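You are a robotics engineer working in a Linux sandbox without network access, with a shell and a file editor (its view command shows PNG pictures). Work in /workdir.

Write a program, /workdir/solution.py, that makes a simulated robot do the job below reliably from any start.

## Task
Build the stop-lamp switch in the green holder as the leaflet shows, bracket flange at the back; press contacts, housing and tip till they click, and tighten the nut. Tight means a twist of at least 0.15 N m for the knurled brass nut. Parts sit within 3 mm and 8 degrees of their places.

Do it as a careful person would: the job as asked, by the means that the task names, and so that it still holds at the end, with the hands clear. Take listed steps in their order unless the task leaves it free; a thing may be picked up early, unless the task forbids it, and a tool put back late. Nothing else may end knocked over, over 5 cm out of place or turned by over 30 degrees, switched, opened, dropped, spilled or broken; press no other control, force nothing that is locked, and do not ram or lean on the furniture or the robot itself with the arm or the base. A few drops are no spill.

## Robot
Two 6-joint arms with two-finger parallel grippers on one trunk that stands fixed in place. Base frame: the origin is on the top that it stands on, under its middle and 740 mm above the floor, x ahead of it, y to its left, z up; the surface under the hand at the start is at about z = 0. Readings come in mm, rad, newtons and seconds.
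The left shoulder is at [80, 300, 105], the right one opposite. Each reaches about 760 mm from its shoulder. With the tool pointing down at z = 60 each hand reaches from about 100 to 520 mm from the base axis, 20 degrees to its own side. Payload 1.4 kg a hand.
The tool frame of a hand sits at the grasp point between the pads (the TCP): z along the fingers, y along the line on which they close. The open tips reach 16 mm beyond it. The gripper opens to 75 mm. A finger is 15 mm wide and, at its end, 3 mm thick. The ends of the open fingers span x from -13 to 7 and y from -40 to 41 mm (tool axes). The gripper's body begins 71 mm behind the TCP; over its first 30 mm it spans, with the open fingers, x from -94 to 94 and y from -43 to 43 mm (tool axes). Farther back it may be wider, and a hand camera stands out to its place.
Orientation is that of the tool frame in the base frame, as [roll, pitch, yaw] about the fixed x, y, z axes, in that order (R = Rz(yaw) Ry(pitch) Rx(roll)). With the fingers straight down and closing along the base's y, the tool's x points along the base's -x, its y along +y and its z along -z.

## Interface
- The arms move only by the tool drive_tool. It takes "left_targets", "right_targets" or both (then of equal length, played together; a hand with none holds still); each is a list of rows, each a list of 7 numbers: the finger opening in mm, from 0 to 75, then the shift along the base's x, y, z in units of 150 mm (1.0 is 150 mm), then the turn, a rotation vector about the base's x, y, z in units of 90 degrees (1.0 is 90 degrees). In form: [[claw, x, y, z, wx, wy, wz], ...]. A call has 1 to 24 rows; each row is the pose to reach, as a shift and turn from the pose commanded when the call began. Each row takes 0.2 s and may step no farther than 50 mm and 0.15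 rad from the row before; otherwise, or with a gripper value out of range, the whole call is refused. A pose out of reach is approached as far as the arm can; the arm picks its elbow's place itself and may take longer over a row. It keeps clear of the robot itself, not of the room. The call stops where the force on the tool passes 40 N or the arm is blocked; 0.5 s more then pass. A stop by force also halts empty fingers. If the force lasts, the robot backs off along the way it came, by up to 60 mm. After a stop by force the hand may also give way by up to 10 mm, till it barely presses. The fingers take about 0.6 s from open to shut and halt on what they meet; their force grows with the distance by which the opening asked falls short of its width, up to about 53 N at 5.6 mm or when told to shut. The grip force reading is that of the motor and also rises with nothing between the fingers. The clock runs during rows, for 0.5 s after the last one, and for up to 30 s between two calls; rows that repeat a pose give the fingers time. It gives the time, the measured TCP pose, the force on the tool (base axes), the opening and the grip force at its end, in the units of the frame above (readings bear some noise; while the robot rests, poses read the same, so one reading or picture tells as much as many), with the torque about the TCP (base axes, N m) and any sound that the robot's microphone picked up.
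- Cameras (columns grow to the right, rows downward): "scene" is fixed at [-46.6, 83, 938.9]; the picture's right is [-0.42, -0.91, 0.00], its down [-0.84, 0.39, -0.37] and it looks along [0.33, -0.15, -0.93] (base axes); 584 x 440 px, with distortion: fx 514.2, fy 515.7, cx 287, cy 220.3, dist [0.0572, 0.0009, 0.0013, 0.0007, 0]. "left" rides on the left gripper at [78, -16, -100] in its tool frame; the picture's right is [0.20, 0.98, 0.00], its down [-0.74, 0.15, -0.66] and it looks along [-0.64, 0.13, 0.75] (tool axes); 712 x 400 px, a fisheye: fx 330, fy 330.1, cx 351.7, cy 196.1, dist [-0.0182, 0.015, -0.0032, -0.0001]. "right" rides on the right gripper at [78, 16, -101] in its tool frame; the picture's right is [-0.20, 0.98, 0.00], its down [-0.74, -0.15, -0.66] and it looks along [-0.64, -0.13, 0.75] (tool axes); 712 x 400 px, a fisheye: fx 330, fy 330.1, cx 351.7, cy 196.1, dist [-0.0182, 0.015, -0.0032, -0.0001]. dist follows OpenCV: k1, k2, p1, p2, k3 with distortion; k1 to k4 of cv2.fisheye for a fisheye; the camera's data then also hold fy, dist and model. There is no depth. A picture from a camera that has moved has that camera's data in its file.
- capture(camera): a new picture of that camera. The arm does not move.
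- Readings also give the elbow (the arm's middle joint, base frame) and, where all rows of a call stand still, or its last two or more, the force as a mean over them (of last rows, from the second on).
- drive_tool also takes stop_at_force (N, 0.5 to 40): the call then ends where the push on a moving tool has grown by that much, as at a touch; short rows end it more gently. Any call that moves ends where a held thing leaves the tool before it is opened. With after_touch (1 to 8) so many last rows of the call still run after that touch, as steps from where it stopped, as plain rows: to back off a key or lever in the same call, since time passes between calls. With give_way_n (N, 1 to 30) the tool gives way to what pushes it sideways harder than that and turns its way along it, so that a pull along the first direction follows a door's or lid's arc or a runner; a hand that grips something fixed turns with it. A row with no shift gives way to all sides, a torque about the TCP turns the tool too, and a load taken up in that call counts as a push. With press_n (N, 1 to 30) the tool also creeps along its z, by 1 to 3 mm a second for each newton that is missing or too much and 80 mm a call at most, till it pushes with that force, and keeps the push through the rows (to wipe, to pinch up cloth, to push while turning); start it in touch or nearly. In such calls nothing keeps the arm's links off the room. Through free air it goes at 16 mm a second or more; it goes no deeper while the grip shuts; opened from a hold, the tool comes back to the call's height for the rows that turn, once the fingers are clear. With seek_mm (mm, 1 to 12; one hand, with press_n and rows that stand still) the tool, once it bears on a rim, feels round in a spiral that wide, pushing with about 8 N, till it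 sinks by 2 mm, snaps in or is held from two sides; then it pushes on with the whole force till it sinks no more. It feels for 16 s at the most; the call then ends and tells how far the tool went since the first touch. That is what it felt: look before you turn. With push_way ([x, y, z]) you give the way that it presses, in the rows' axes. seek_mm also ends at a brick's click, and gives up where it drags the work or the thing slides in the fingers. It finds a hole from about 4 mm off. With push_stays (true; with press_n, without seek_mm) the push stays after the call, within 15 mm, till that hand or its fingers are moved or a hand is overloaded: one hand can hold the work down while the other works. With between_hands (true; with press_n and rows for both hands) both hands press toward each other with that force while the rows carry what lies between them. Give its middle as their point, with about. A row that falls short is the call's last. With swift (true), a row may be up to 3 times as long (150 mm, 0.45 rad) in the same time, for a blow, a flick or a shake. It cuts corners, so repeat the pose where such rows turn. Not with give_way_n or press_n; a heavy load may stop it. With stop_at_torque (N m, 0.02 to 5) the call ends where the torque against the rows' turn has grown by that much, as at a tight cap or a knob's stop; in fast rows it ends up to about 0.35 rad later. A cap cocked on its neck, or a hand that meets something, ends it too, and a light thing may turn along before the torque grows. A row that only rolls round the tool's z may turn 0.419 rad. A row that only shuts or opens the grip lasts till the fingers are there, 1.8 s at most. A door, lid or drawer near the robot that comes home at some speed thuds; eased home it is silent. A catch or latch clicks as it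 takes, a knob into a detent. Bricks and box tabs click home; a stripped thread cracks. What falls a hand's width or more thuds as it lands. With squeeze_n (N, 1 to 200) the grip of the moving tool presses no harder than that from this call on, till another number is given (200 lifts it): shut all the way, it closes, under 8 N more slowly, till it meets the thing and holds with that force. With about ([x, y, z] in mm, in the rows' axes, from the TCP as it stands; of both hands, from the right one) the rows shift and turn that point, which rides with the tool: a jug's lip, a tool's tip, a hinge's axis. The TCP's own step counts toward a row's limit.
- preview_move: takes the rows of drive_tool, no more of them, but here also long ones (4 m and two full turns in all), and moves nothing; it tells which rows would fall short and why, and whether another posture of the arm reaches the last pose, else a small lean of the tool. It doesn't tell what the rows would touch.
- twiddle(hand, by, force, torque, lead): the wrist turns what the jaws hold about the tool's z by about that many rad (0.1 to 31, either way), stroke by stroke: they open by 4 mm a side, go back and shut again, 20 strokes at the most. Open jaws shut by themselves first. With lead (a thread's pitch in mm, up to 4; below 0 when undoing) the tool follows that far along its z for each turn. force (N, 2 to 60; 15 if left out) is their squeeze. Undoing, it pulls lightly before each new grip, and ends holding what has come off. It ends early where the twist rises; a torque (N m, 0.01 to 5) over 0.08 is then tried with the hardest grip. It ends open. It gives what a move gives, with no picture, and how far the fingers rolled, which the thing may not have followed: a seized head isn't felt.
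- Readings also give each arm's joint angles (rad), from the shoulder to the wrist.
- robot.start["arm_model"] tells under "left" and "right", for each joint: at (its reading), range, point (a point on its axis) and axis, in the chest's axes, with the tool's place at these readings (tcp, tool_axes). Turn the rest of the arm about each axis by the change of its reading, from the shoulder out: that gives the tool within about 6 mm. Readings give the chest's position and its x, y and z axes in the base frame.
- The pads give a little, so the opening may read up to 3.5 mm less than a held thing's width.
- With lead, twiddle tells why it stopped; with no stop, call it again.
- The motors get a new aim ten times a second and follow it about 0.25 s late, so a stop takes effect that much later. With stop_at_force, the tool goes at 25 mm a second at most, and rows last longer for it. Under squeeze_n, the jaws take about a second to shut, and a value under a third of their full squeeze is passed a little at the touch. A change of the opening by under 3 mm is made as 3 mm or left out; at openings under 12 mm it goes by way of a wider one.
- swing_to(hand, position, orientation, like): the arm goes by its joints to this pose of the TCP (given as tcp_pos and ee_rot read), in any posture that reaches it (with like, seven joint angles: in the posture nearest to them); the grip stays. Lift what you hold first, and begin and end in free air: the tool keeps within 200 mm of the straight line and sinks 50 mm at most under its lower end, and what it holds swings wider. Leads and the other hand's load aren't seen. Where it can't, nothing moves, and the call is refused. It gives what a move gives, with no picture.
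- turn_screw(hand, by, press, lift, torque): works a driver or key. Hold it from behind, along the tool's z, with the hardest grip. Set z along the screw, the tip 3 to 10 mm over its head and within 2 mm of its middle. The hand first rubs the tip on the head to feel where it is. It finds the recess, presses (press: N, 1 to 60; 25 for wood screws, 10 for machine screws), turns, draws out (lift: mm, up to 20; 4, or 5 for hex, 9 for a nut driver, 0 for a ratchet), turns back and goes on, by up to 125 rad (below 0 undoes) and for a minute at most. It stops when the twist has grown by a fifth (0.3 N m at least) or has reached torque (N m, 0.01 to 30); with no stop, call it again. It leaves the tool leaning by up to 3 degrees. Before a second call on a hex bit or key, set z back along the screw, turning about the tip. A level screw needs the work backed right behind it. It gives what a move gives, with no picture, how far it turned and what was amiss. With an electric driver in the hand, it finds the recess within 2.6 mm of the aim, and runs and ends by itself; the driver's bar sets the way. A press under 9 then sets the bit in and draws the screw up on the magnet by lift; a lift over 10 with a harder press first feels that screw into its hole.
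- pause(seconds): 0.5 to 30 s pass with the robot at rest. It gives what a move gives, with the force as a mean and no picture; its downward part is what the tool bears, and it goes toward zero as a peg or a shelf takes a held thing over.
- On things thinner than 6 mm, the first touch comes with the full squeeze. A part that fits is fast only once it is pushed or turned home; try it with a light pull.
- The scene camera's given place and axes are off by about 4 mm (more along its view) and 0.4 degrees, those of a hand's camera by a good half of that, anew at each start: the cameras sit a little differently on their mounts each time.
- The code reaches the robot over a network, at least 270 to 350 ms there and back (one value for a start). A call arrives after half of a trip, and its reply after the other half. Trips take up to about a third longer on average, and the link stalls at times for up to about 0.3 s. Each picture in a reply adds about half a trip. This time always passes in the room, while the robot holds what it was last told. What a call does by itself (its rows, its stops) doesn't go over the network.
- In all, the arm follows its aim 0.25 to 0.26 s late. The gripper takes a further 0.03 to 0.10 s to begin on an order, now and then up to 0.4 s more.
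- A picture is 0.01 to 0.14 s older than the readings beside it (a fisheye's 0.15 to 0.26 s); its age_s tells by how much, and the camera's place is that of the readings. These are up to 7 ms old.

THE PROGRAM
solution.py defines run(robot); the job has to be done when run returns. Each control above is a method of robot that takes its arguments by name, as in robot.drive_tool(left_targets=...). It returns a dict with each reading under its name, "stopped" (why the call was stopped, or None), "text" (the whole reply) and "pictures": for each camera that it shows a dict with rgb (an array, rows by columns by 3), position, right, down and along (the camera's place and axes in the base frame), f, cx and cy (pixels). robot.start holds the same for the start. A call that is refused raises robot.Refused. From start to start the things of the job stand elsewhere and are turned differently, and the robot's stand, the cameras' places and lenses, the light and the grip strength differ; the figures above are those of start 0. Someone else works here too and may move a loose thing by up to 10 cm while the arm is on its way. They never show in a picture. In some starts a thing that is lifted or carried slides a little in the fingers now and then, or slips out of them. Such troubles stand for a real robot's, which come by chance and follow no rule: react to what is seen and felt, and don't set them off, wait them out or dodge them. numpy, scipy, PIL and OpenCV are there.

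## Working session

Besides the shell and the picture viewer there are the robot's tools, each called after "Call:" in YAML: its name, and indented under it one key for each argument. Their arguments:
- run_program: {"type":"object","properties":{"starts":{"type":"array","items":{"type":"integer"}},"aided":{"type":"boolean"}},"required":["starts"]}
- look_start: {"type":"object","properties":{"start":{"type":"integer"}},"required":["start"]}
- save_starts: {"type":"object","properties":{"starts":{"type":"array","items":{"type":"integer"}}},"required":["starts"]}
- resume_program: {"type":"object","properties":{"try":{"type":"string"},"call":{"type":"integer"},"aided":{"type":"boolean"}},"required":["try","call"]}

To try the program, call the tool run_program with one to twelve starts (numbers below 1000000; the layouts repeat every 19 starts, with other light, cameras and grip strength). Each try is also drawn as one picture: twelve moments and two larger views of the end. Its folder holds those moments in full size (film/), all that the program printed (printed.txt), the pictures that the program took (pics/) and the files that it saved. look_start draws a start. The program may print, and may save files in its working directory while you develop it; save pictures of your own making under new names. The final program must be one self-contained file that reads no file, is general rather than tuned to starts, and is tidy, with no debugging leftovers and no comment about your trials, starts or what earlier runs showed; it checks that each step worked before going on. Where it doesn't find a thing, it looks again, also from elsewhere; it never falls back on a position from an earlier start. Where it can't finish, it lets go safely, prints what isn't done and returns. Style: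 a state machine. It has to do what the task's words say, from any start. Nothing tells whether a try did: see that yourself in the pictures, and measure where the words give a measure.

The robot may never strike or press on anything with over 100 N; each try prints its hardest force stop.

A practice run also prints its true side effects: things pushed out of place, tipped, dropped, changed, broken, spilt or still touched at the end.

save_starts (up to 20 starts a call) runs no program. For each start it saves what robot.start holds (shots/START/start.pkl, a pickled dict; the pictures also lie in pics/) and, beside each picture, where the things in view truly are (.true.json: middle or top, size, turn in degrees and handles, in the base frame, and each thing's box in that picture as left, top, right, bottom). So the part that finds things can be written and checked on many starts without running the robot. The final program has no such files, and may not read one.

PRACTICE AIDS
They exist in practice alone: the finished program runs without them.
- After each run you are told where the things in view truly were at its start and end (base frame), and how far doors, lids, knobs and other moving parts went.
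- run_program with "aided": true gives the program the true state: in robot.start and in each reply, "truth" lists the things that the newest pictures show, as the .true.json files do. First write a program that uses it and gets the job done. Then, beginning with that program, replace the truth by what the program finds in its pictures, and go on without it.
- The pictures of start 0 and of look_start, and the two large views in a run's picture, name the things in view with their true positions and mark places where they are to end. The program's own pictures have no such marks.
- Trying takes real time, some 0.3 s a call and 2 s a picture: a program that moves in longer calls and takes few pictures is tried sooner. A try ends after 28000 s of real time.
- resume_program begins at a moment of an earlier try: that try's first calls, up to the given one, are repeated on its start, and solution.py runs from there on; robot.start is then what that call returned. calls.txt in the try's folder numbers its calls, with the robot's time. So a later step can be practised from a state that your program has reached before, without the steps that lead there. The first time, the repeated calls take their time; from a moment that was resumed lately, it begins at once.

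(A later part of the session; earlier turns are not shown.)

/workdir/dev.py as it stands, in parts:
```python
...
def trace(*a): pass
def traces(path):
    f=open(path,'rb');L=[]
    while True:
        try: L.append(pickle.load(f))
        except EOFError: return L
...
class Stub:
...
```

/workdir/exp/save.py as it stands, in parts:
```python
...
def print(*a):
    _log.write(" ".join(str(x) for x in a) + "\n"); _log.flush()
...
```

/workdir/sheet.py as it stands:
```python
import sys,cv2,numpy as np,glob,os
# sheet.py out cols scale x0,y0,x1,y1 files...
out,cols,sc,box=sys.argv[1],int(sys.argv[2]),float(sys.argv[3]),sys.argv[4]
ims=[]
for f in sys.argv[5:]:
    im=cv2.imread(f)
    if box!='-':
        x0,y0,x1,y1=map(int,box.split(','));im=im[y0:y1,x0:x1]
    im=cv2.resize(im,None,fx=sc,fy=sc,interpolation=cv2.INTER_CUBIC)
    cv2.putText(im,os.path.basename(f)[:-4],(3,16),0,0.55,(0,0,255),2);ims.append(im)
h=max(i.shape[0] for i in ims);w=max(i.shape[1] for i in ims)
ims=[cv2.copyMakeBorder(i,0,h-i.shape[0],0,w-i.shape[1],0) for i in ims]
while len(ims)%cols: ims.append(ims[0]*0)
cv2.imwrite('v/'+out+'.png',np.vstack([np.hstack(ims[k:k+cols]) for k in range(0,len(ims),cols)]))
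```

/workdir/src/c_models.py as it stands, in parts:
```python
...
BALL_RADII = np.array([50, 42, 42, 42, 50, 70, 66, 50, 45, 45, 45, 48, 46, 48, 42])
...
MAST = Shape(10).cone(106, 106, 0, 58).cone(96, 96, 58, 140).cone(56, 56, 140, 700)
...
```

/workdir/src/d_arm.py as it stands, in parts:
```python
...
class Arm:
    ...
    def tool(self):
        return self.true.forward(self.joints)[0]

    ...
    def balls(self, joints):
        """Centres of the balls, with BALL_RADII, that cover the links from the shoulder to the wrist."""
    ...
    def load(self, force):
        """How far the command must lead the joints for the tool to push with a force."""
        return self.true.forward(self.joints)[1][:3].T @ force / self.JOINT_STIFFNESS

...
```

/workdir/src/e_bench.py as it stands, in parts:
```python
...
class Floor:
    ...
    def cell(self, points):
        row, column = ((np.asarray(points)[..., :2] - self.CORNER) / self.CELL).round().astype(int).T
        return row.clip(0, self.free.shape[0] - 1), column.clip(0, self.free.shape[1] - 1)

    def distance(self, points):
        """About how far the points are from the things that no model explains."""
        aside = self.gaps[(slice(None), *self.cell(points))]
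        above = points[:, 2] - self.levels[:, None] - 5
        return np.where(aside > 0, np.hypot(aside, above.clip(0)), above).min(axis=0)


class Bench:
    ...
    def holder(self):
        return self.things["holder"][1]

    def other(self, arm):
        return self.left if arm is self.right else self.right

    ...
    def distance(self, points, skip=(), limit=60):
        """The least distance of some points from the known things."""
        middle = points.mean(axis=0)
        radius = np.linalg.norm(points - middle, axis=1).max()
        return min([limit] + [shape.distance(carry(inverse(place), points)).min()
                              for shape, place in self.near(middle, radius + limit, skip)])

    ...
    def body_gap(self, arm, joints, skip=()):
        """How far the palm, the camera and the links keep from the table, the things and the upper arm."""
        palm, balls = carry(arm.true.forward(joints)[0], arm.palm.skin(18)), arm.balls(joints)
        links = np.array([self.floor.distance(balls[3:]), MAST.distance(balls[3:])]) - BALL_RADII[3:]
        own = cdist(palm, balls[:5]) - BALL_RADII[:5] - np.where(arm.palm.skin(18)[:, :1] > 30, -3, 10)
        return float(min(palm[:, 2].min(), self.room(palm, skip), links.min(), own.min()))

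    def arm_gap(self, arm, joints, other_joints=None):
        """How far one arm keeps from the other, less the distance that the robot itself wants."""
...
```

View /workdir/runs/028_start55/film/11_489s.png

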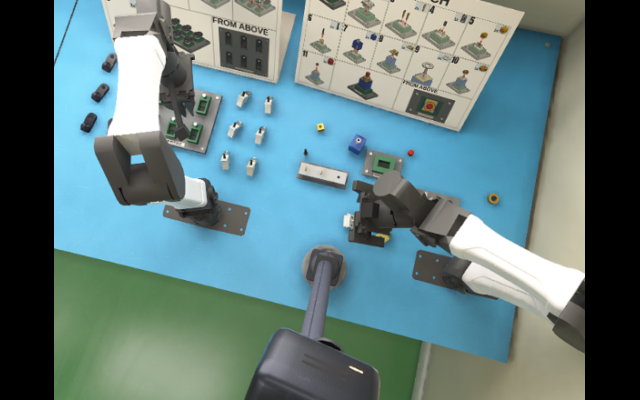

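```bash
cd /workdir; python3 - <<'E'
from dev import *
T=traces('runs/028_start55/trace.pkl')
for t in T:
    if 196<=t['call']<=227:
        r=t['reply']; print(t['call'],t['state'],np.round(r['right_tcp_pos'],0),np.round(r['right_contact_force'],0),np.round(r['right_joint angles'],2),np.round((t['batch'][-1]-t['read'])*1e3),r['right_opening'],[k for k in r if 'leant' in k])
job=load('runs/028_start55/ck/0223_base_recover.pkl',Stub())['job'];b=job.bench;a=b.right
print(b.holder[:3,3],a.balls(a.joints).round(0)); print(b.body_gap(a,a.joints), b.other(a).tool[:3,3], b.arm_gap(a,a.joints))
print(a.tool.round(2))
E
```

```text
197 take [130. -45.  74.] [0. 3. 1.] [ 1.13 -0.46  0.    2.49  0.46  1.16 -0.54] [  0.   7.   2. -23. -15. -17.] 43.0 []
199 take [128. -39.  46.] [ 1. -0.  1.] [ 1.14 -0.41  0.    2.6   0.28  1.17 -0.52] [  2.   6.   4. -21.   5.  -4.] 43.0 []
200 take [128. -41.  46.] [1. 1. 1.] [ 1.15 -0.42  0.    2.61  0.28  1.17 -0.52] [  0.  10.  -2.  -5.   5. -20.] 43.0 []
201 take [130. -40.  45.] [-2. -2. -1.] [ 1.14 -0.4   0.    2.6   0.28  1.17 -0.52] [  1.   7.  -0.  -5.   2. -16.] 43.0 []
202 take [129. -41.  46.] [2. 2. 1.] [ 1.14 -0.42  0.    2.6   0.28  1.17 -0.52] [ 2.  9.  1. -3.  4.  2.] 43.0 []
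204 take [128. -41.  24.] [0. 0. 2.] [ 1.15 -0.36  0.    2.66  0.18  1.18 -0.51] [  6.  10.   1. -19.   7.  -1.] 43.0 []
206 take [127. -40.  23.] [-0. -3. -1.] [ 1.17 -0.35  0.    2.66  0.18  1.21 -0.49] [ 2. 10. -4. -2.  1. -5.] 43.0 []
207 take [127. -40.  20.] [-0. -0.  2.] [ 1.16 -0.34  0.    2.66  0.17  1.2  -0.5 ] [  6.   8.   3. -24.  -6. -14.] 43.0 []
208 take [127. -40.  19.] [-0.  0.  2.] [ 1.17 -0.34  0.    2.66  0.16  1.2  -0.5 ] [  2.  11.   4. -24.  -8. -16.] 43.0 []
209 take [127. -40.  18.] [-1.  1.  2.] [ 1.17 -0.34  0.    2.67  0.15  1.2  -0.5 ] [  2.  10.   3. -24.  -8. -16.] 43.0 []
210 take [128. -40.  17.] [-1. -0.  2.] [ 1.16 -0.33  0.    2.67  0.15  1.2  -0.5 ] [  6.   9.   6. -27.  -6. -14.] 43.0 []
211 take [127. -41.  16.] [ 2. -3.  8.] [ 1.16 -0.33  0.    2.67  0.15  1.2  -0.5 ] [  4.  12.   7. -32.  -6. -15.] 43.0 []
212 take [126. -40.  16.] [ 2. -6. 14.] [ 1.16 -0.33  0.    2.67  0.14  1.19 -0.5 ] [  6.  15.   9. -35.   1. -15.] 43.0 []
213 take [128. -49.  31.] [-1.  0. -2.] [ 1.14 -0.42  0.    2.66  0.24  1.18 -0.52] [  2.   2.  -2.   3.  -9. -15.] 43.0 []
214 take [128. -50.  31.] [-0.  0. -0.] [ 1.14 -0.42  0.    2.66  0.24  1.19 -0.52] [3. 6. 5. 1. 5. 2.] 43.0 []
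215 take [127. -52.  28.] [1. 1. 0.] [ 1.14 -0.42  0.    2.67  0.24  1.19 -0.51] [ 1. 12.  0. -0.  3. -4.] 43.0 []
216 take [128. -52.  28.] [ 0. -2. -1.] [ 1.14 -0.42  0.    2.66  0.24  1.19 -0.51] [ -1.   9.  -3.   0.  -1. -21.] 43.0 []
217 take [126. -52.  24.] [-0. -0.  0.] [ 1.14 -0.4   0.    2.67  0.23  1.19 -0.52] [ -1.   7.   4. -23. -13. -19.] 43.0 []
218 take [128. -50.  26.] [1. 2. 1.] [ 1.14 -0.41  0.    2.68  0.22  1.19 -0.52] [ -2.   5.   3. -20. -13. -19.] 43.0 []
219 take [128. -52.  24.] [-1.  1.  1.] [ 1.14 -0.41  0.    2.68  0.22  1.18 -0.52] [  2.  13.  -2. -16.  -9. -18.] 43.0 []
220 take [128. -49.  26.] [ 0.  0. -1.] [ 1.14 -0.4   0.    2.67  0.22  1.19 -0.52] [  1.   6.   2.  -2.   3. -15.] 43.0 []
221 take [128. -49.  26.] [2. 2. 1.] [ 1.14 -0.41  0.    2.67  0.22  1.19 -0.52] [-2.  1.  6. -1. -1. -4.] 43.0 []
222 take [128. -52.  25.] [1. 2. 0.] [ 1.14 -0.41  0.    2.68  0.22  1.19 -0.52] [  0.   6.  -1.   0. -16.  -4.] 43.0 []
223 grasp [127. -51.  26.] [1. 2. 1.] [ 1.14 -0.42  0.    2.68  0.22  1.19 -0.51] [ -2.  12.  -4.   2. -13.  -6.] 4.2 []
224 recover [126. -51.  25.] [ 0.  0. -0.] [ 1.14 -0.42  0.    2.68  0.22  1.18 -0.51] [ -1.   7.  -3.   2. -10.  -6.] 43.2 []
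225 recover [128. -52.  72.] [ 1.  0. -2.] [ 1.14 -0.5   0.    2.53  0.46  1.19 -0.51] [-1. -2. -3.  6. -5. -6.] 43.2 ['the right forearm leant on something, up to 17 N']
226 recover [128. -52.  72.] [ 6.  5. -1.] [ 1.14 -0.5   0.    2.53  0.46  1.2  -0.51] [-1.  2. -0.  0.  0. -2.] 48.2 ['the right forearm leant on something, up to 18 N']
227 recover [128. -52.  72.] [ 3.  4. -1.] [ 1.14 -0.5   0.    2.53  0.46  1.19 -0.51] [ 2. -1.  0. -1.  2.  1.] 53.1 ['the right forearm leant on something, up to 20 N']
[266.77 -79.98   0.  ] [[  61. -282.  105.]
 [  53. -299.  154.]
 [  45. -317.  203.]
 [  38. -334.  253.]
 [  30. -352.  302.]
 [  22. -369.  351.]
 [  43. -321.  385.]
 [  57. -290.  355.]
 [  71. -259.  324.]
 [  85. -228.  294.]
 [  99. -197.  263.]
 [ 113. -166.  232.]
 [ 145.  -96.  199.]
 [ 156.  -70.  222.]
 [ 129. -100.  149.]]
20.743648934656303 [250.96 372.03 125.9 ] 257.5384644057123
[[  0.11  -0.99  -0.1  120.39]
 [ -0.71  -0.15   0.68 -43.82]
 [ -0.69  -0.    -0.72  25.81]
 [  0.     0.     0.     1.  ]]
```

```bash
cd /workdir; python3 - <<'E'
from dev import *
job=load('runs/028_start55/ck/0226_base_recover.pkl',Stub())['job'];b=job.bench;a=b.right
B=a.balls(a.joints); print((b.floor.distance(B)-BALL_RADII).round(0), B[5], (MAST.distance(B)-BALL_RADII).round(0))
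h=b.floor.heights; r=b.floor.cell(np.array([[20,-400,0]]))[0][0]; print([b.floor.cells[r,j,1] for j in range(100) if h[r,j]>500][-1])
E
W=250 ./lg 028 45 | grep -v EXTRA | grep -n "SCATTER\|TROUBLE"; W=250 ./lg 028 49 | grep -v EXTRA | grep -n "SCATTER\|TROUBLE"
```

```text
[112.  96.  76.  56.  24.   2.  66.  98. 128. 159. 197. 230. 262. 280. 222.] [  13.43 -387.69  342.18] [186. 213. 232. 251. 262. 261. 235. 218. 190. 158. 130. 105.  81.  81.  74.]
-444
1:[0] SCATTER 8 ['left contact', 'plunger', 'tip', 'washer']
84:[174] SCATTER drop left contact <-30.5 137.5 55.9 t1 y178>
85:[174] TROUBLE align test drop
140:[265] TROUBLE find it is nowhere to be seen
193:[361] TROUBLE find it is nowhere to be seen
1:[0] SCATTER 3 ['bracket', 'right contact', 'slider', 'tip']
58:[131] TROUBLE grasp it doesn't come out
79:[184] TROUBLE grasp it doesn't come out
102:[236] SCATTER drop right contact <-5.6 39.8 55.1 t2 y178>
103:[236] TROUBLE align test drop
143:[312] TROUBLE take stopped in row 4 (right hand): the force on the tool passed its limit at 44 N (the readings are from after the stop); the commanded pose is now the measured one
181:[372] TROUBLE insert it stops short of its seat
265:[517] SCATTER drop slider <-62.3 66.2 49.0 t0 y127>
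266:[517] TROUBLE align test drop
322:[593] TROUBLE insert it jams at the entry
360:[640] TROUBLE insert it jams at the entry
412:[725] TROUBLE insert it jams at the entry
471:[804] TROUBLE insert it jams at the entry
507:[852] TROUBLE insert it jams at the entry
541:[900] TROUBLE insert it jams at the entry
592:[980] TROUBLE insert it jams at the entry
626:[1027] TROUBLE insert it jams at the entry
```

```bash
cd /workdir; W=300 ./lg 028 49 | grep -v EXTRA | sed -n 232,345p | cut -c1-280; ls runs/028_start49/snap | grep slider | head -40
```

```text
[467] sight 0.74 True (0.6 0.5 -0.1 | 0.1 0.0 -0.0)
[469] take 10.1 (0.3 0.7 0.9 | 0.1 -0.1 -0.1)
[470] sight 0.75 True (0.5 -0.1 -0.0 | 0.1 0.1 0.0)
[471] take 1.0 (-0.2 -0.4 -1.4 | -0.0 0.3 0.1)
[472] sight 0.77 True (0.1 0.0 -0.0 | 0.1 0.1 -0.0)
[473] take 0.0 (-0.2 0.2 0.5 | -0.2 -0.0 -0.2)
[474] shut 7.4 8.2 43.3
[476] weigh 1 0.88 0.35 26 (-0.8 -0.2 -0.4 | 0.6 -0.2 -0.1) 7.4
[476] carry {right <-0.1 0.3 29.1 t0 y-180> c1.6 lean8 cl180 w8 o13 d4.5 tip[ 0.  -1.4  9.3]}
[480] register left 3 0.78 425 (0.7 -1.6 1.7 | -0.3 -0.4 -0.1)
[480] host base 0.81 344 (0.4 -0.5 -0.0 | 0.3 0.3 -0.1)
[480] weigh 2 0.96 0.93 28 (0.3 -0.0 -0.0 | -0.5 1.7 0.1) 7.4
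[481] moves 48:0.5,-0.1,-0.2
[481] == insert spring t=829 cpu=91 mem=296
[484] moves 43:0.3,0.1,1.1
[484] host base 0.83 333 (0.1 -0.1 -0.0 | -0.0 0.0 -0.1)
[484] weigh 2 0.8 0.6 55 (0.2 0.2 -0.6 | -0.5 -0.7 0.1) 7.4
[493] moves 42:-0.4,0.4,-0.8 41:-0.2,0.2,0.3 40:-0.9,-0.1,-0.3 39:0.3,0.2,-0.1 37:0.2,0.2,0.2 36:-0.1,0.1,0.5 35:-0.5,0.2,0.7 34:-0.5,0.3,-0.1 33:-0.5,0.3,0.1
[493] sunk to (-0.5 0.3 4.6 | -0.1 0.1 0.0)
[497] check spring 0.58 0.28 86 (-0.1 -0.2 0.3 | -0.2 0.4 0.0) <0.4 -0.5 29.3 t0 y-0>
[497] check spring 0.5 0.3 102 (-0.2 -1.1 2.2 | 1.5 -0.1 -0.0) <0.2 -1.4 31.2 t1 y-0>
[502] check spring 0.79 0.5 119 (0.1 0.3 -0.7 | -0.5 0.4 -0.0) <0.6 -0.0 28.2 t1 y-0>
[502] == find slider t=858 cpu=92 mem=296
[502] way 0.0 510 2 {right <-141.0 118.0 0.0 t0 y165> c0.0 lean0 cl165 w15 o24 d0.0 tip[ 0.  -0.8  6.5]} {right <0.5 -0.4 38.4 t0 y90> c0.0 lean0 cl90 w15 o20 d0.0 tip[ 0.  -0.8  6.5]}
[504] sight 0.9 True (0.3 -0.3 0.5 | -0.1 0.1 -1.2)
[506] take 14.4 (0.3 -0.4 -1.5 | -0.1 -0.1 -0.1)
[507] sight 0.85 True (0.2 -0.2 0.2 | 0.1 -0.0 0.1)
[509] take 1.0 (0.2 0.3 -0.4 | -0.1 -0.1 -0.0)
[510] sight 0.79 True (-0.1 -0.2 0.6 | -0.2 0.0 0.2)
[511] take 0.0 (-0.3 -0.3 -0.3 | -0.1 0.2 0.1)
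[512] shut 14.4 15 41.8
[514] weigh 1 0.85 0.92 129 (0.3 -0.2 -0.1 | 0.1 0.4 -0.0) 14.4
[514] carry {right <0.5 -0.4 38.4 t0 y90> c0.0 lean0 cl90 w15 o20 d0.0 tip[ 0.  -0.8  6.5]}
[517] SCATTER drop slider <-62.3 66.2 49.0 t0 y127>
[517] TROUBLE align test drop
[517] == recover slider t=884 cpu=94 mem=296
[519] == audit slider t=887 cpu=94 mem=296
[524] check slider 0.37 0.25 350 (-1.6 1.9 -4.3 | -3.7 -0.9 -0.2) <-1.1 1.5 34.1 t4 y-0>
[524] check slider 0.3 0.29 359 (-1.5 1.3 -2.7 | -2.8 -1.5 -0.3) <-1.0 0.9 35.7 t3 y-0>
[524] check spring 0.68 0.53 116 (0.2 0.4 -0.2 | 0.0 -0.2 0.0) <0.7 0.0 28.7 t0 y-0>
[524] == find slider t=898 cpu=95 mem=296
[526] locate slider 2 [(0.75, '<-88.4 43.6 15.9 t180 y37>'), (0.09, '<202.2 204.8 7.5 t90 y-61>')]
[530] inspect slider 0.74 <-88.2 43.9 0.0 t0 y36>
[530] way 0.0 510 3 {right <-88.2 43.9 0.0 t0 y126> c0.0 lean0 cl126 w15 o24 d0.0 tip[ 0.  -0.8  6.5]} {right <0.5 -0.4 38.4 t0 y180> c0.0 lean0 cl180 w15 o20 d0.0 tip[ 0.  -0.8  6.5]}
[532] sight 0.84 True (-0.2 -0.0 0.2 | 0.0 -0.1 1.6)
[533] take 14.4 (0.2 -0.3 -0.1 | 0.2 0.0 0.1)
[534] sight 0.74 True (0.2 0.0 -0.4 | -0.0 -0.2 0.2)
[535] take 1.0 (-1.0 0.6 0.1 | -0.1 0.1 -0.1)
[536] sight 0.77 True (0.2 -0.1 -0.4 | -0.2 0.0 0.1)
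[538] take 0.0 (0.4 -0.4 0.0 | -0.1 -0.0 -0.1)
[544] moves 4:-0.5,-1.1,-0.6 3:-0.8,-0.7,-0.6 2:-0.8,-0.9,-0.2 1:-0.4,-1.2,0.5 -0:-0.9,-0.9,1.6(8N) -1:-0.9,-1.2,2.2(8N)
[544] ground 0.7560523243385688 [-1.4 -2.6  8.3]
[547] shut 14.8 15 43.0
[549] weigh 1 0.59 0.91 129 (-0.2 -0.0 0.2 | -0.0 -0.3 0.3) 14.8
[549] carry {right <0.5 -0.4 38.4 t0 y180> c0.0 lean0 cl180 w15 o20 d0.0 tip[ 0.  -0.8  6.5]}
[554] register left 4 0.73 411 (0.3 -2.7 -1.3 | 0.2 -0.2 -0.4)
[554] host base 0.82 317 (-0.1 -0.0 0.0 | -0.1 -0.0 0.0)
[554] weigh 2 0.63 0.97 217 (0.1 -0.1 -0.3 | 0.8 -0.4 0.5) 14.8
[555] moves 52:0.8,-1.3,-0.1
[555] == insert slider t=956 cpu=100 mem=296
[558] moves 47:-0.6,-0.5,-0.1
[558] register left 4 0.71 411 (0.1 -0.0 -0.3 | 0.1 -0.1 -0.0)
[558] host base 0.83 289 (0.1 -0.1 -0.0 | 0.0 -0.1 0.2)
[558] weigh 2 0.61 0.99 214 (0.4 0.2 -0.3 | -0.6 0.4 -0.5) 14.8
[562] moves 46:0.1,-0.1,-0.1 45:0.5,0.2,0.9 44:0.9,0.7,1.5 43:-0.5,0.8,0.8(9N)
[562] stall 0 0.6
[565] moves 47:1.2,0.4,1.2
[565] register left 4 0.71 411 (0.1 0.2 -0.5 | -0.0 -0.1 -0.0)
[565] host base 0.81 293 (-0.0 0.0 -0.0 | -0.1 -0.1 0.1)
[565] weigh 2 0.66 0.97 212 (-0.4 -0.1 0.1 | 0.1 -0.7 -1.0) 14.8
[570] moves 46:0.7,-0.1,-1.0 45:0.2,0.2,-1.2(4N) 44:0.5,-0.5,-0.2(5N) 43:0.4,-0.4,0.5(6N) 42:0.3,-0.3,1.2(6N)
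[570] stall 0 -0.1
[573] moves 47:0.4,-0.2,0.7
[573] register left 4 0.71 410 (0.2 -0.1 -0.1 | 0.0 -0.1 -0.0)
[573] host base 0.86 291 (-0.0 0.0 -0.0 | -0.0 -0.0 -0.1)
[573] weigh 2 0.67 0.97 212 (0.2 0.1 0.1 | -0.5 0.6 -0.3) 14.8
[578] moves 46:-1.4,-1.1,-0.4 45:-1.9,0.1,-0.8 44:-1.1,0.5,-0.4 43:0.3,-0.2,0.2(5N) 42:0.3,-0.4,1.1(8N)
[578] stall 0 -0.2
[581] moves 47:0.9,0.1,1.6
[581] register left 4 0.71 409 (0.2 -0.0 0.1 | 0.0 0.1 0.0)
[581] host base 0.84 294 (0.0 -0.0 -0.0 | 0.1 -0.0 0.0)
[581] weigh 2 0.61 0.97 212 (-0.0 -0.1 -0.2 | 0.5 -0.3 0.2) 14.8
[586] moves 46:0.7,-0.0,0.8 45:-0.3,0.8,-0.5 44:-0.6,-0.2,-0.4 43:-0.6,-0.2,0.5(4N) 42:-0.2,-0.2,1.2(9N)
[586] stall 0 -0.1
[589] moves 47:-0.5,-0.3,-1.2
[589] register left 4 0.7 409 (0.2 -0.1 0.3 | 0.1 0.0 -0.0)
[589] host base 0.83 294 (-0.0 0.0 -0.0 | 0.0 0.0 -0.1)
[589] weigh 2 0.69 0.97 211 (-0.2 0.0 0.1 | 0.1 -0.3 0.1) 14.8
[593] moves 44:-0.0,-0.1,-0.1 43:0.6,-0.3,-0.4(5N) 42:0.7,-0.7,0.3(7N) 41:0.6,-0.8,1.3(8N)
[593] stall 0 -0.2
[593] TROUBLE insert it jams at the entry
[593] == recover slider t=999 cpu=102 mem=296
[597] moves 70:-0.6,-1.1,-0.2 76:-0.8,-1.4,0.1 82:-0.6,-1.8,0.2
[597] carry {right <0.5 -0.4 38.4 t0 y180> c0.0 lean0 cl180 w15 o20 d0.0 tip[ 0.  -0.8  6.5]}
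[601] host base 0.81 309 (0.1 0.0 0.0 | -0.1 -0.0 0.0)
[601] weigh 2 0.65 0.98 216 (0.2 -0.1 -0.1 | 0.7 0.3 0.6) 14.8
[602] moves 52:1.2,0.6,0.3
[602] == insert slider t=1011 cpu=103 mem=296
[605] moves 47:-0.6,0.6,0.9
[605] register left 4 0.71 409 (-0.0 -0.2 -0.4 | -0.0 -0.2 -0.0)
[605] host base 0.76 294 (-0.0 -0.0 0.1 | 0.0 -0.0 0.1)
[605] weigh 2 0.66 0.97 213 (0.2 0.0 -0.0 | -0.4 0.3 -0.2) 14.8
[609] moves 46:-0.9,-0.3,-0.1 45:-0.1,-0.7,0.1 44:0.6,-0.9,0.7 43:0.2,-0.5,0.8(7N)
[609] stall 0 0.6
[612] moves 47:0.2,-0.0,-0.3
[612] register left 4 0.69 408 (0.0 -0.1 -0.2 | 0.0 -0.1 -0.0)
[612] host base 0.82 292 (-0.0 0.1 -0.0 | 0.0 0.1 -0.0)
[612] weigh 2 0.68 0.98 213 (-0.2 0.0 0.2 | -0.2 -0.1 -0.2) 14.8
[616] moves 44:1.7,-0.5,0.8 43:-1.5,0.7,-0.5 42:-1.0,0.6,-0.0(8N) 41:-1.4,0.9,0.9(8N)
[616] stall 0 -0.7
[619] moves 47:-1.7,0.5,-0.9
[619] register left 4 0.7 409 (0.1 -0.1 0.3 | 0.1 -0.0 -0.0)
[619] host base 0.75 293 (-0.0 -0.0 -0.0 | 0.1 0.0 0.1)
[619] weigh 2 0.6 0.97 212 (0.2 0.0 -0.3 | -0.3 0.0 0.5) 14.8
0504_slider_take.jpg
0504_slider_take.pkl
0507_slider_take.jpg
0507_slider_take.pkl
0510_slider_take.jpg
0510_slider_take.pkl
0514_slider_grasp.jpg
0514_slider_grasp.pkl
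0524_slider_audit.jpg
0524_slider_audit.pkl
0530_slider_find.jpg
0530_slider_find.pkl
0532_slider_take.jpg
0532_slider_take.pkl
0534_slider_take.jpg
0534_slider_take.pkl
0536_slider_take.jpg
0536_slider_take.pkl
0549_slider_grasp.jpg
0549_slider_grasp.pkl
0554_slider_align.jpg
0554_slider_align.pkl
0558_slider_insert.jpg
0558_slider_insert.pkl
0565_slider_insert.jpg
0565_slider_insert.pkl
0573_slider_insert.jpg
0573_slider_insert.pkl
0581_slider_insert.jpg
0581_slider_insert.pkl
0589_slider_insert.jpg
0589_slider_insert.pkl
0601_slider_align.jpg
0601_slider_align.pkl
0605_slider_insert.jpg
0605_slider_insert.pkl
0612_slider_insert.jpg
0612_slider_insert.pkl
0619_slider_insert.jpg
0619_slider_insert.pkl
```

```bash
cd /workdir; S=runs/028_start49/snap; python3 sheet.py a 4 1 - $S/0504_slider_take.jpg $S/0510_slider_take.jpg $S/0532_slider_take.jpg $S/0536_slider_take.jpg $S/0530_slider_find.jpg $S/0558_slider_insert.jpg $S/0549_slider_grasp.jpg $S/0514_slider_grasp.jpg; python3 -c "
from PIL import Image; print(Image.open('v/a.png').size)"
```

```text
(2400, 1200)
```

View /workdir/v/a.png

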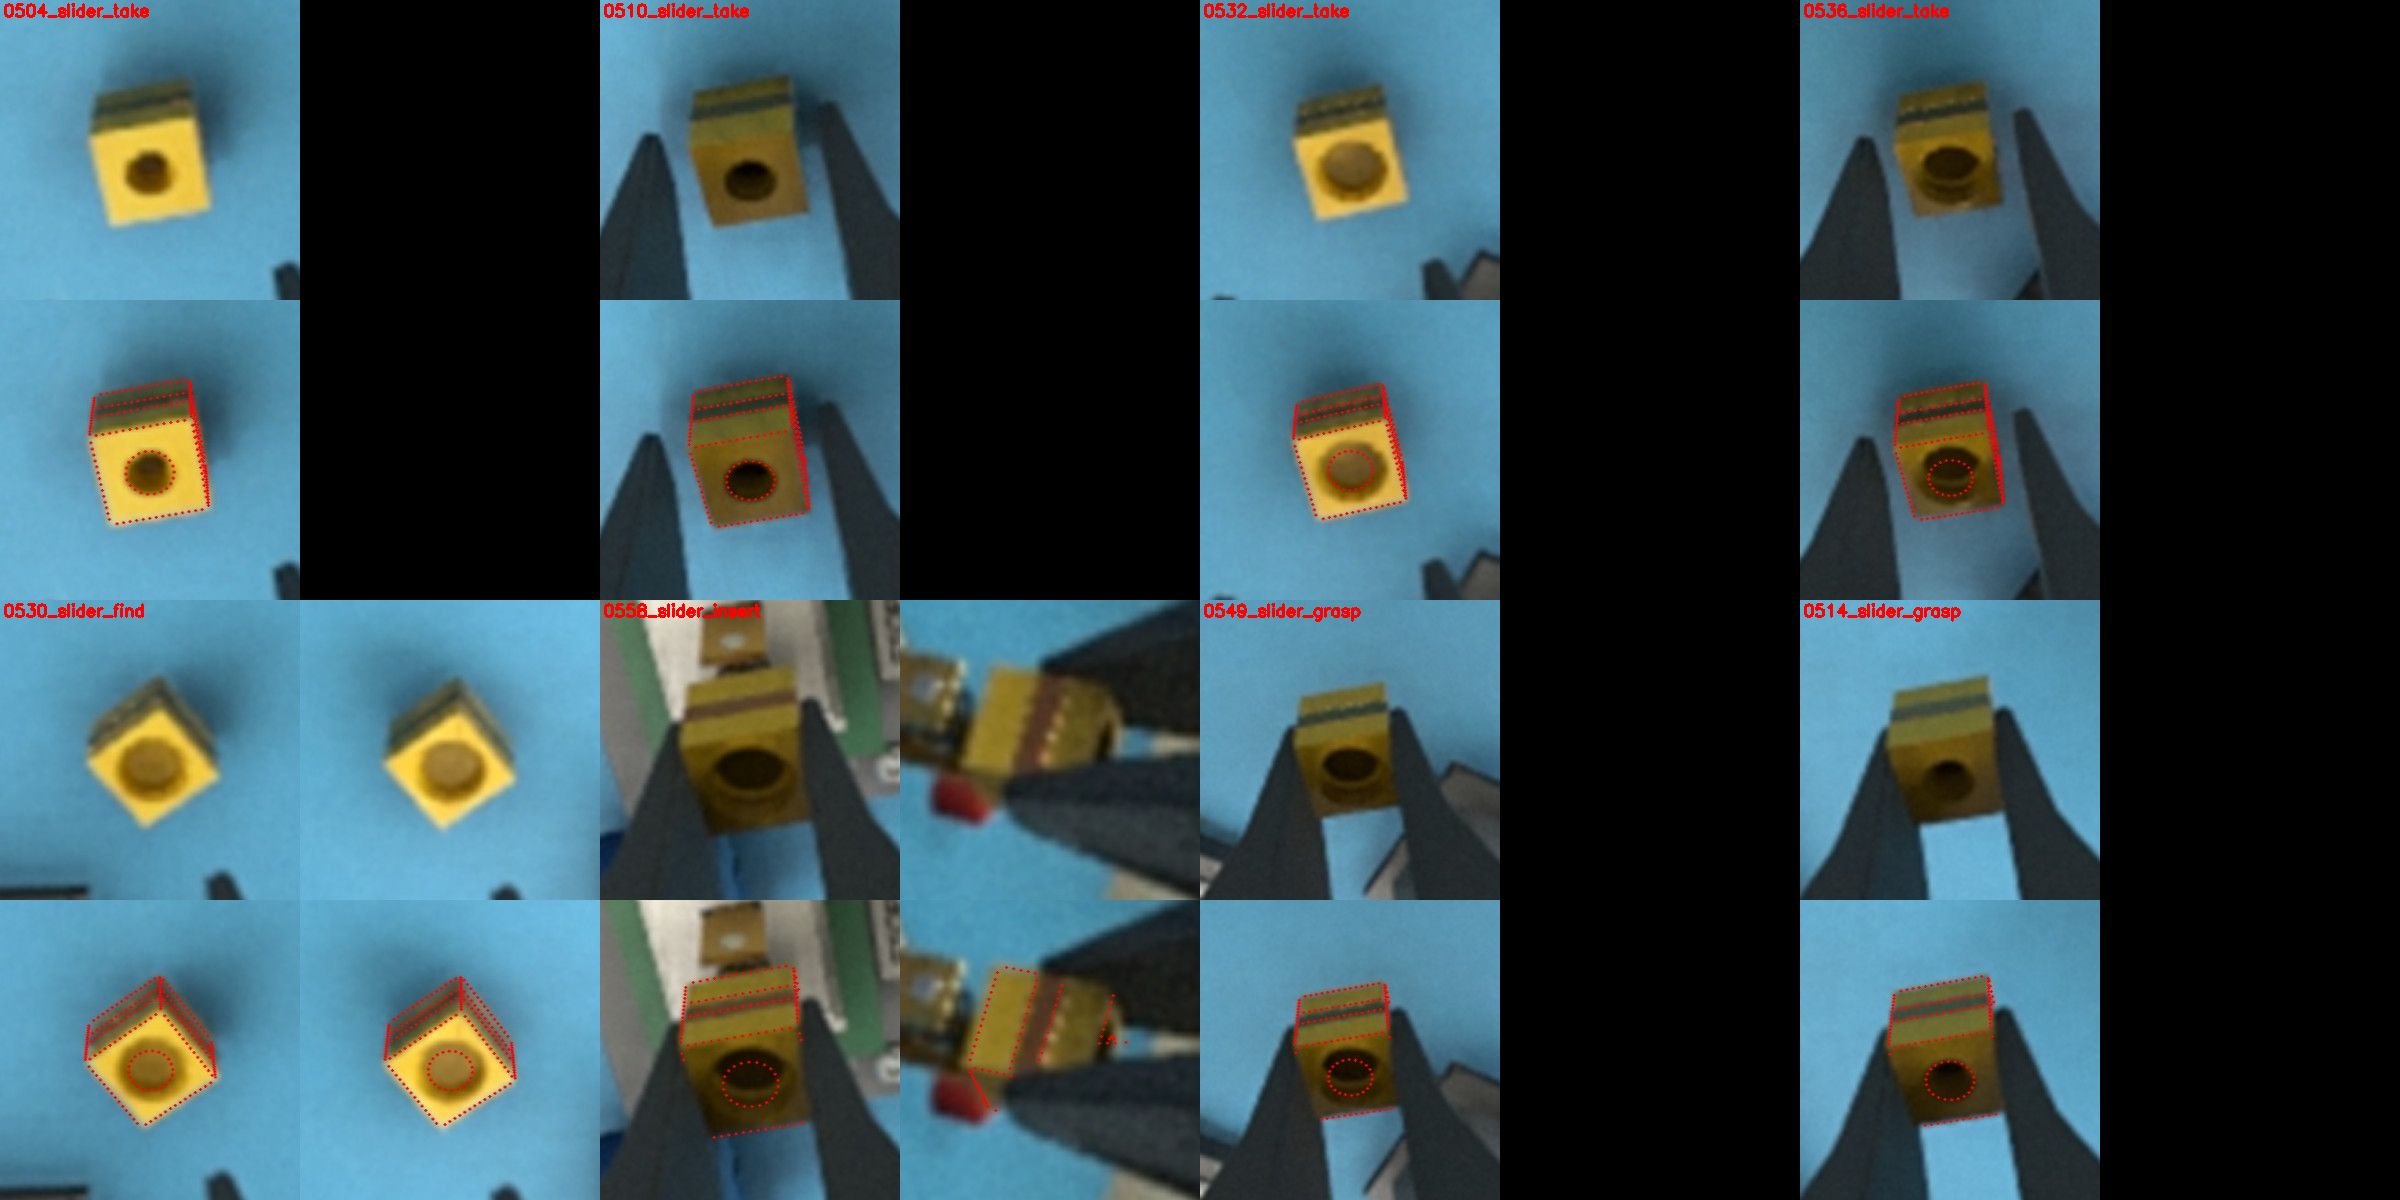

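```bash
cd /workdir; W=250 ./lg 028 45 | grep -v "EXTRA\|register" | sed -n 70,130p | cut -c1-200; cat runs/028_start45/printed.txt | tail -30 | cut -c1-300; ls runs/028_start45/pics | head -3
```

```text
[167] shut 8.6 9.8 45.4
[171] moves 46:0.2,-0.1,3.0 55:-0.6,-1.6,1.7
[171] weigh 1 0.98 0.94 51 (1.1 -0.3 0.4 | 0.6 0.7 0.8) 8.6
[171] carry {right <-0.3 9.3 15.2 t0 y180> c0.3 lean8 cl180 w10 o15 d0.0 tip[ 0.  -1.4 20.1]}
[174] SCATTER drop left contact <-30.5 137.5 55.9 t1 y178>
[174] TROUBLE align test drop
[174] == recover leftcontact t=316 cpu=49 mem=287
[176] == audit leftcontact t=318 cpu=49 mem=287
[181] check left contact 0.42 0.0 72 (-0.3 0.1 -4.8 | -0.3 -0.7 0.1) <-0.6 9.4 10.4 t1 y0>
[181] check left contact 0.41 0.0 72 (-0.2 0.0 -4.6 | -0.3 -0.8 -0.1) <-0.5 9.4 10.5 t1 y-0>
[181] == find leftcontact t=327 cpu=50 mem=287
[183] locate left contact 3 [(0.38, '<1.7 135.5 0.5 t90 y-91>'), (0.06, '<-45.9 135.8 5.9 t0 y0>'), (0.0, '<-46.0 153.2 5.9 t0 y0>')]
[185] locate left contact 4 [(0.27, '<-59.1 137.4 5.9 t0 y0>'), (0.22, '<-58.3 137.8 5.9 t0 y0>'), (0.13, '<-58.2 80.1 5.9 t0 y-0>')]
[187] locate left contact 6 [(0.46, '<0.8 136.0 0.5 t90 y-90>'), (0.2, '<-51.3 130.6 5.9 t0 y-0>'), (0.19, '<-51.2 130.5 5.9 t0 y-0>')]
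[191] inspect left contact 0.37 <3.0 133.1 0.5 t90 y-93>
[193] locate left contact 1 [(0.32, '<-24.9 134.9 0.5 t90 y81>')]
[195] locate left contact 5 [(0.36, '<-25.1 137.6 0.5 t90 y94>'), (0.07, '<-64.8 134.6 5.9 t0 y0>'), (0.06, '<-64.6 135.3 5.9 t0 y0>')]
[197] locate left contact 1 [(0.0, '<-61.9 79.8 5.9 t0 y-0>')]
[199] locate left contact 0 []
[201] locate left contact 0 []
[203] locate left contact 0 []
[205] locate left contact 0 []
[207] locate left contact 4 [(0.08, '<-70.9 173.5 6.0 t0 y0>'), (0.08, '<-66.0 116.4 5.9 t0 y0>'), (0.06, '<-43.6 83.8 5.9 t0 y0>')]
[209] locate left contact 0 []
[211] locate left contact 4 [(0.12, '<-40.9 93.9 5.9 t0 y0>'), (0.07, '<-66.5 167.2 6.0 t0 y0>'), (0.05, '<-67.1 117.5 5.9 t0 y0>')]
[213] locate left contact 0 []
[215] locate left contact 4 [(0.14, '<-72.7 142.2 5.9 t0 y0>'), (0.07, '<-72.3 135.1 5.9 t0 y0>'), (0.04, '<-45.9 171.1 6.0 t0 y0>')]
[217] locate left contact 4 [(0.31, '<5.0 130.9 0.5 t90 y-102>'), (0.19, '<-59.4 143.8 5.9 t0 y0>'), (0.18, '<-58.6 143.8 5.9 t0 y0>')]
[220] locate left contact 1 [(0.0, '<-59.1 192.9 6.0 t0 y0>')]
[222] locate left contact 1 [(0.36, '<-29.0 133.1 0.5 t90 y84>')]
[224] locate left contact 4 [(0.47, '<-25.8 134.2 0.5 t90 y91>'), (0.07, '<-46.3 96.3 5.9 t0 y0>'), (0.03, '<-72.2 121.4 5.9 t0 y0>')]
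[226] locate left contact 4 [(0.08, '<-42.6 161.3 6.0 t0 y0>'), (0.08, '<-64.1 148.2 5.9 t0 y0>'), (0.07, '<-61.2 148.2 5.9 t0 y0>')]
[228] locate left contact 3 [(0.12, '<-41.0 173.0 6.0 t0 y0>'), (0.07, '<-62.9 153.2 5.9 t0 y0>'), (0.07, '<-65.8 118.6 5.9 t0 y0>')]
[230] locate left contact 3 [(0.07, '<-64.0 180.1 6.0 t0 y0>'), (0.06, '<-64.1 142.2 5.9 t0 y0>'), (0.06, '<-64.1 142.2 5.9 t0 y0>')]
[232] locate left contact 4 [(0.28, '<-58.8 140.1 5.9 t0 y0>'), (0.27, '<-47.8 190.6 6.0 t0 y0>'), (0.26, '<-58.6 140.1 5.9 t0 y-0>')]
[235] locate left contact 2 [(0.12, '<142.8 97.7 0.5 t90 y155>'), (0.0, '<-42.6 105.6 5.9 t0 y0>')]
[237] locate left contact 3 [(0.24, '<-60.3 135.0 5.9 t0 y0>'), (0.23, '<-60.3 135.0 5.9 t0 y0>'), (0.03, '<-68.5 182.0 6.0 t0 y0>')]
[239] locate left contact 0 []
[242] locate left contact 0 []
[244] locate left contact 1 [(0.17, '<187.9 -156.3 0.5 t90 y113>')]
[246] locate left contact 1 [(0.24, '<-183.6 -360.1 0.5 t90 y-85>')]
[248] locate left contact 4 [(0.14, '<-69.8 127.0 5.9 t0 y0>'), (0.11, '<-69.1 127.0 5.9 t0 y0>'), (0.02, '<-66.7 187.4 6.0 t0 y0>')]
[250] locate left contact 0 []
[252] locate left contact 1 [(0.16, '<200.8 -101.3 0.5 t90 y19>')]
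[254] locate left contact 1 [(0.08, '<-74.5 183.5 6.0 t0 y0>')]
[256] locate left contact 5 [(0.22, '<-46.2 137.3 5.9 t0 y0>'), (0.18, '<201.0 -146.5 0.5 t90 y-162>'), (0.15, '<-48.5 188.5 6.0 t0 y0>')]
[259] locate left contact 0 []
[261] locate left contact 0 []
[263] locate left contact 0 []
[265] locate left contact 3 [(0.31, '<-39.8 138.8 5.9 t0 y0>'), (0.21, '<-36.4 138.3 5.9 t0 y0>'), (0.04, '<-68.5 80.1 5.9 t0 y0>')]
[265] TROUBLE find it is nowhere to be seen
[265] == recover leftcontact t=487 cpu=65 mem=287
[267] == audit leftcontact t=504 cpu=65 mem=287
[271] check left contact 0.42 0.06 96 (-0.0 0.1 0.3 | -0.2 0.1 -0.0) <-0.3 9.4 15.4 t0 y-0>
[271] check left contact 0.38 0.03 121 (-0.0 0.2 6.1 | -0.5 0.1 0.7) <-0.3 9.5 21.2 t1 y1>
[271] == find leftcontact t=512 cpu=65 mem=287
[274] locate left contact 3 [(0.39, '<1.8 135.5 0.5 t90 y-90>'), (0.07, '<-45.7 134.1 5.9 t0 y0>'), (0.0, '<-45.7 83.5 5.9 t0 y0>')]
[276] locate left contact 4 [(0.24, '<-58.1 137.8 5.9 t0 y0>'), (0.23, '<-50.6 136.1 5.9 t0 y0>'), (0.15, '<-60.3 80.3 5.9 t0 y0>')]
[278] locate left contact 6 [(0.44, '<0.9 136.1 0.5 t90 y-102>'), (0.27, '<-50.2 130.4 5.9 t0 y0>'), (0.24, '<-52.9 130.4 5.9 t0 y-0>')]
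[282] inspect left contact 0.32 <5.2 133.6 0.5 t90 y-87>
[284] locate left contact 1 [(0.33, '<5.3 133.6 0.5 t90 y-88>')]
left contact: test drop
left contact: it is nowhere to be seen
left contact: it is nowhere to be seen
Not done: left contact, spring, slider, plunger, housing, bracket, washer, nut, tip
000_left.json
000_left.png
000_right.json
```

```bash
cd /workdir; S=runs/028_start45/snap; ls $S | tail -8; python3 sheet.py a 2 1 - $S/0191_leftcontact_find.jpg $S/0282_leftcontact_find.jpg
```

```text
0191_leftcontact_find.jpg
0191_leftcontact_find.pkl
0271_leftcontact_audit.jpg
0271_leftcontact_audit.pkl
0282_leftcontact_find.jpg
0282_leftcontact_find.pkl
0361_leftcontact_find.jpg
0361_leftcontact_find.pkl
```

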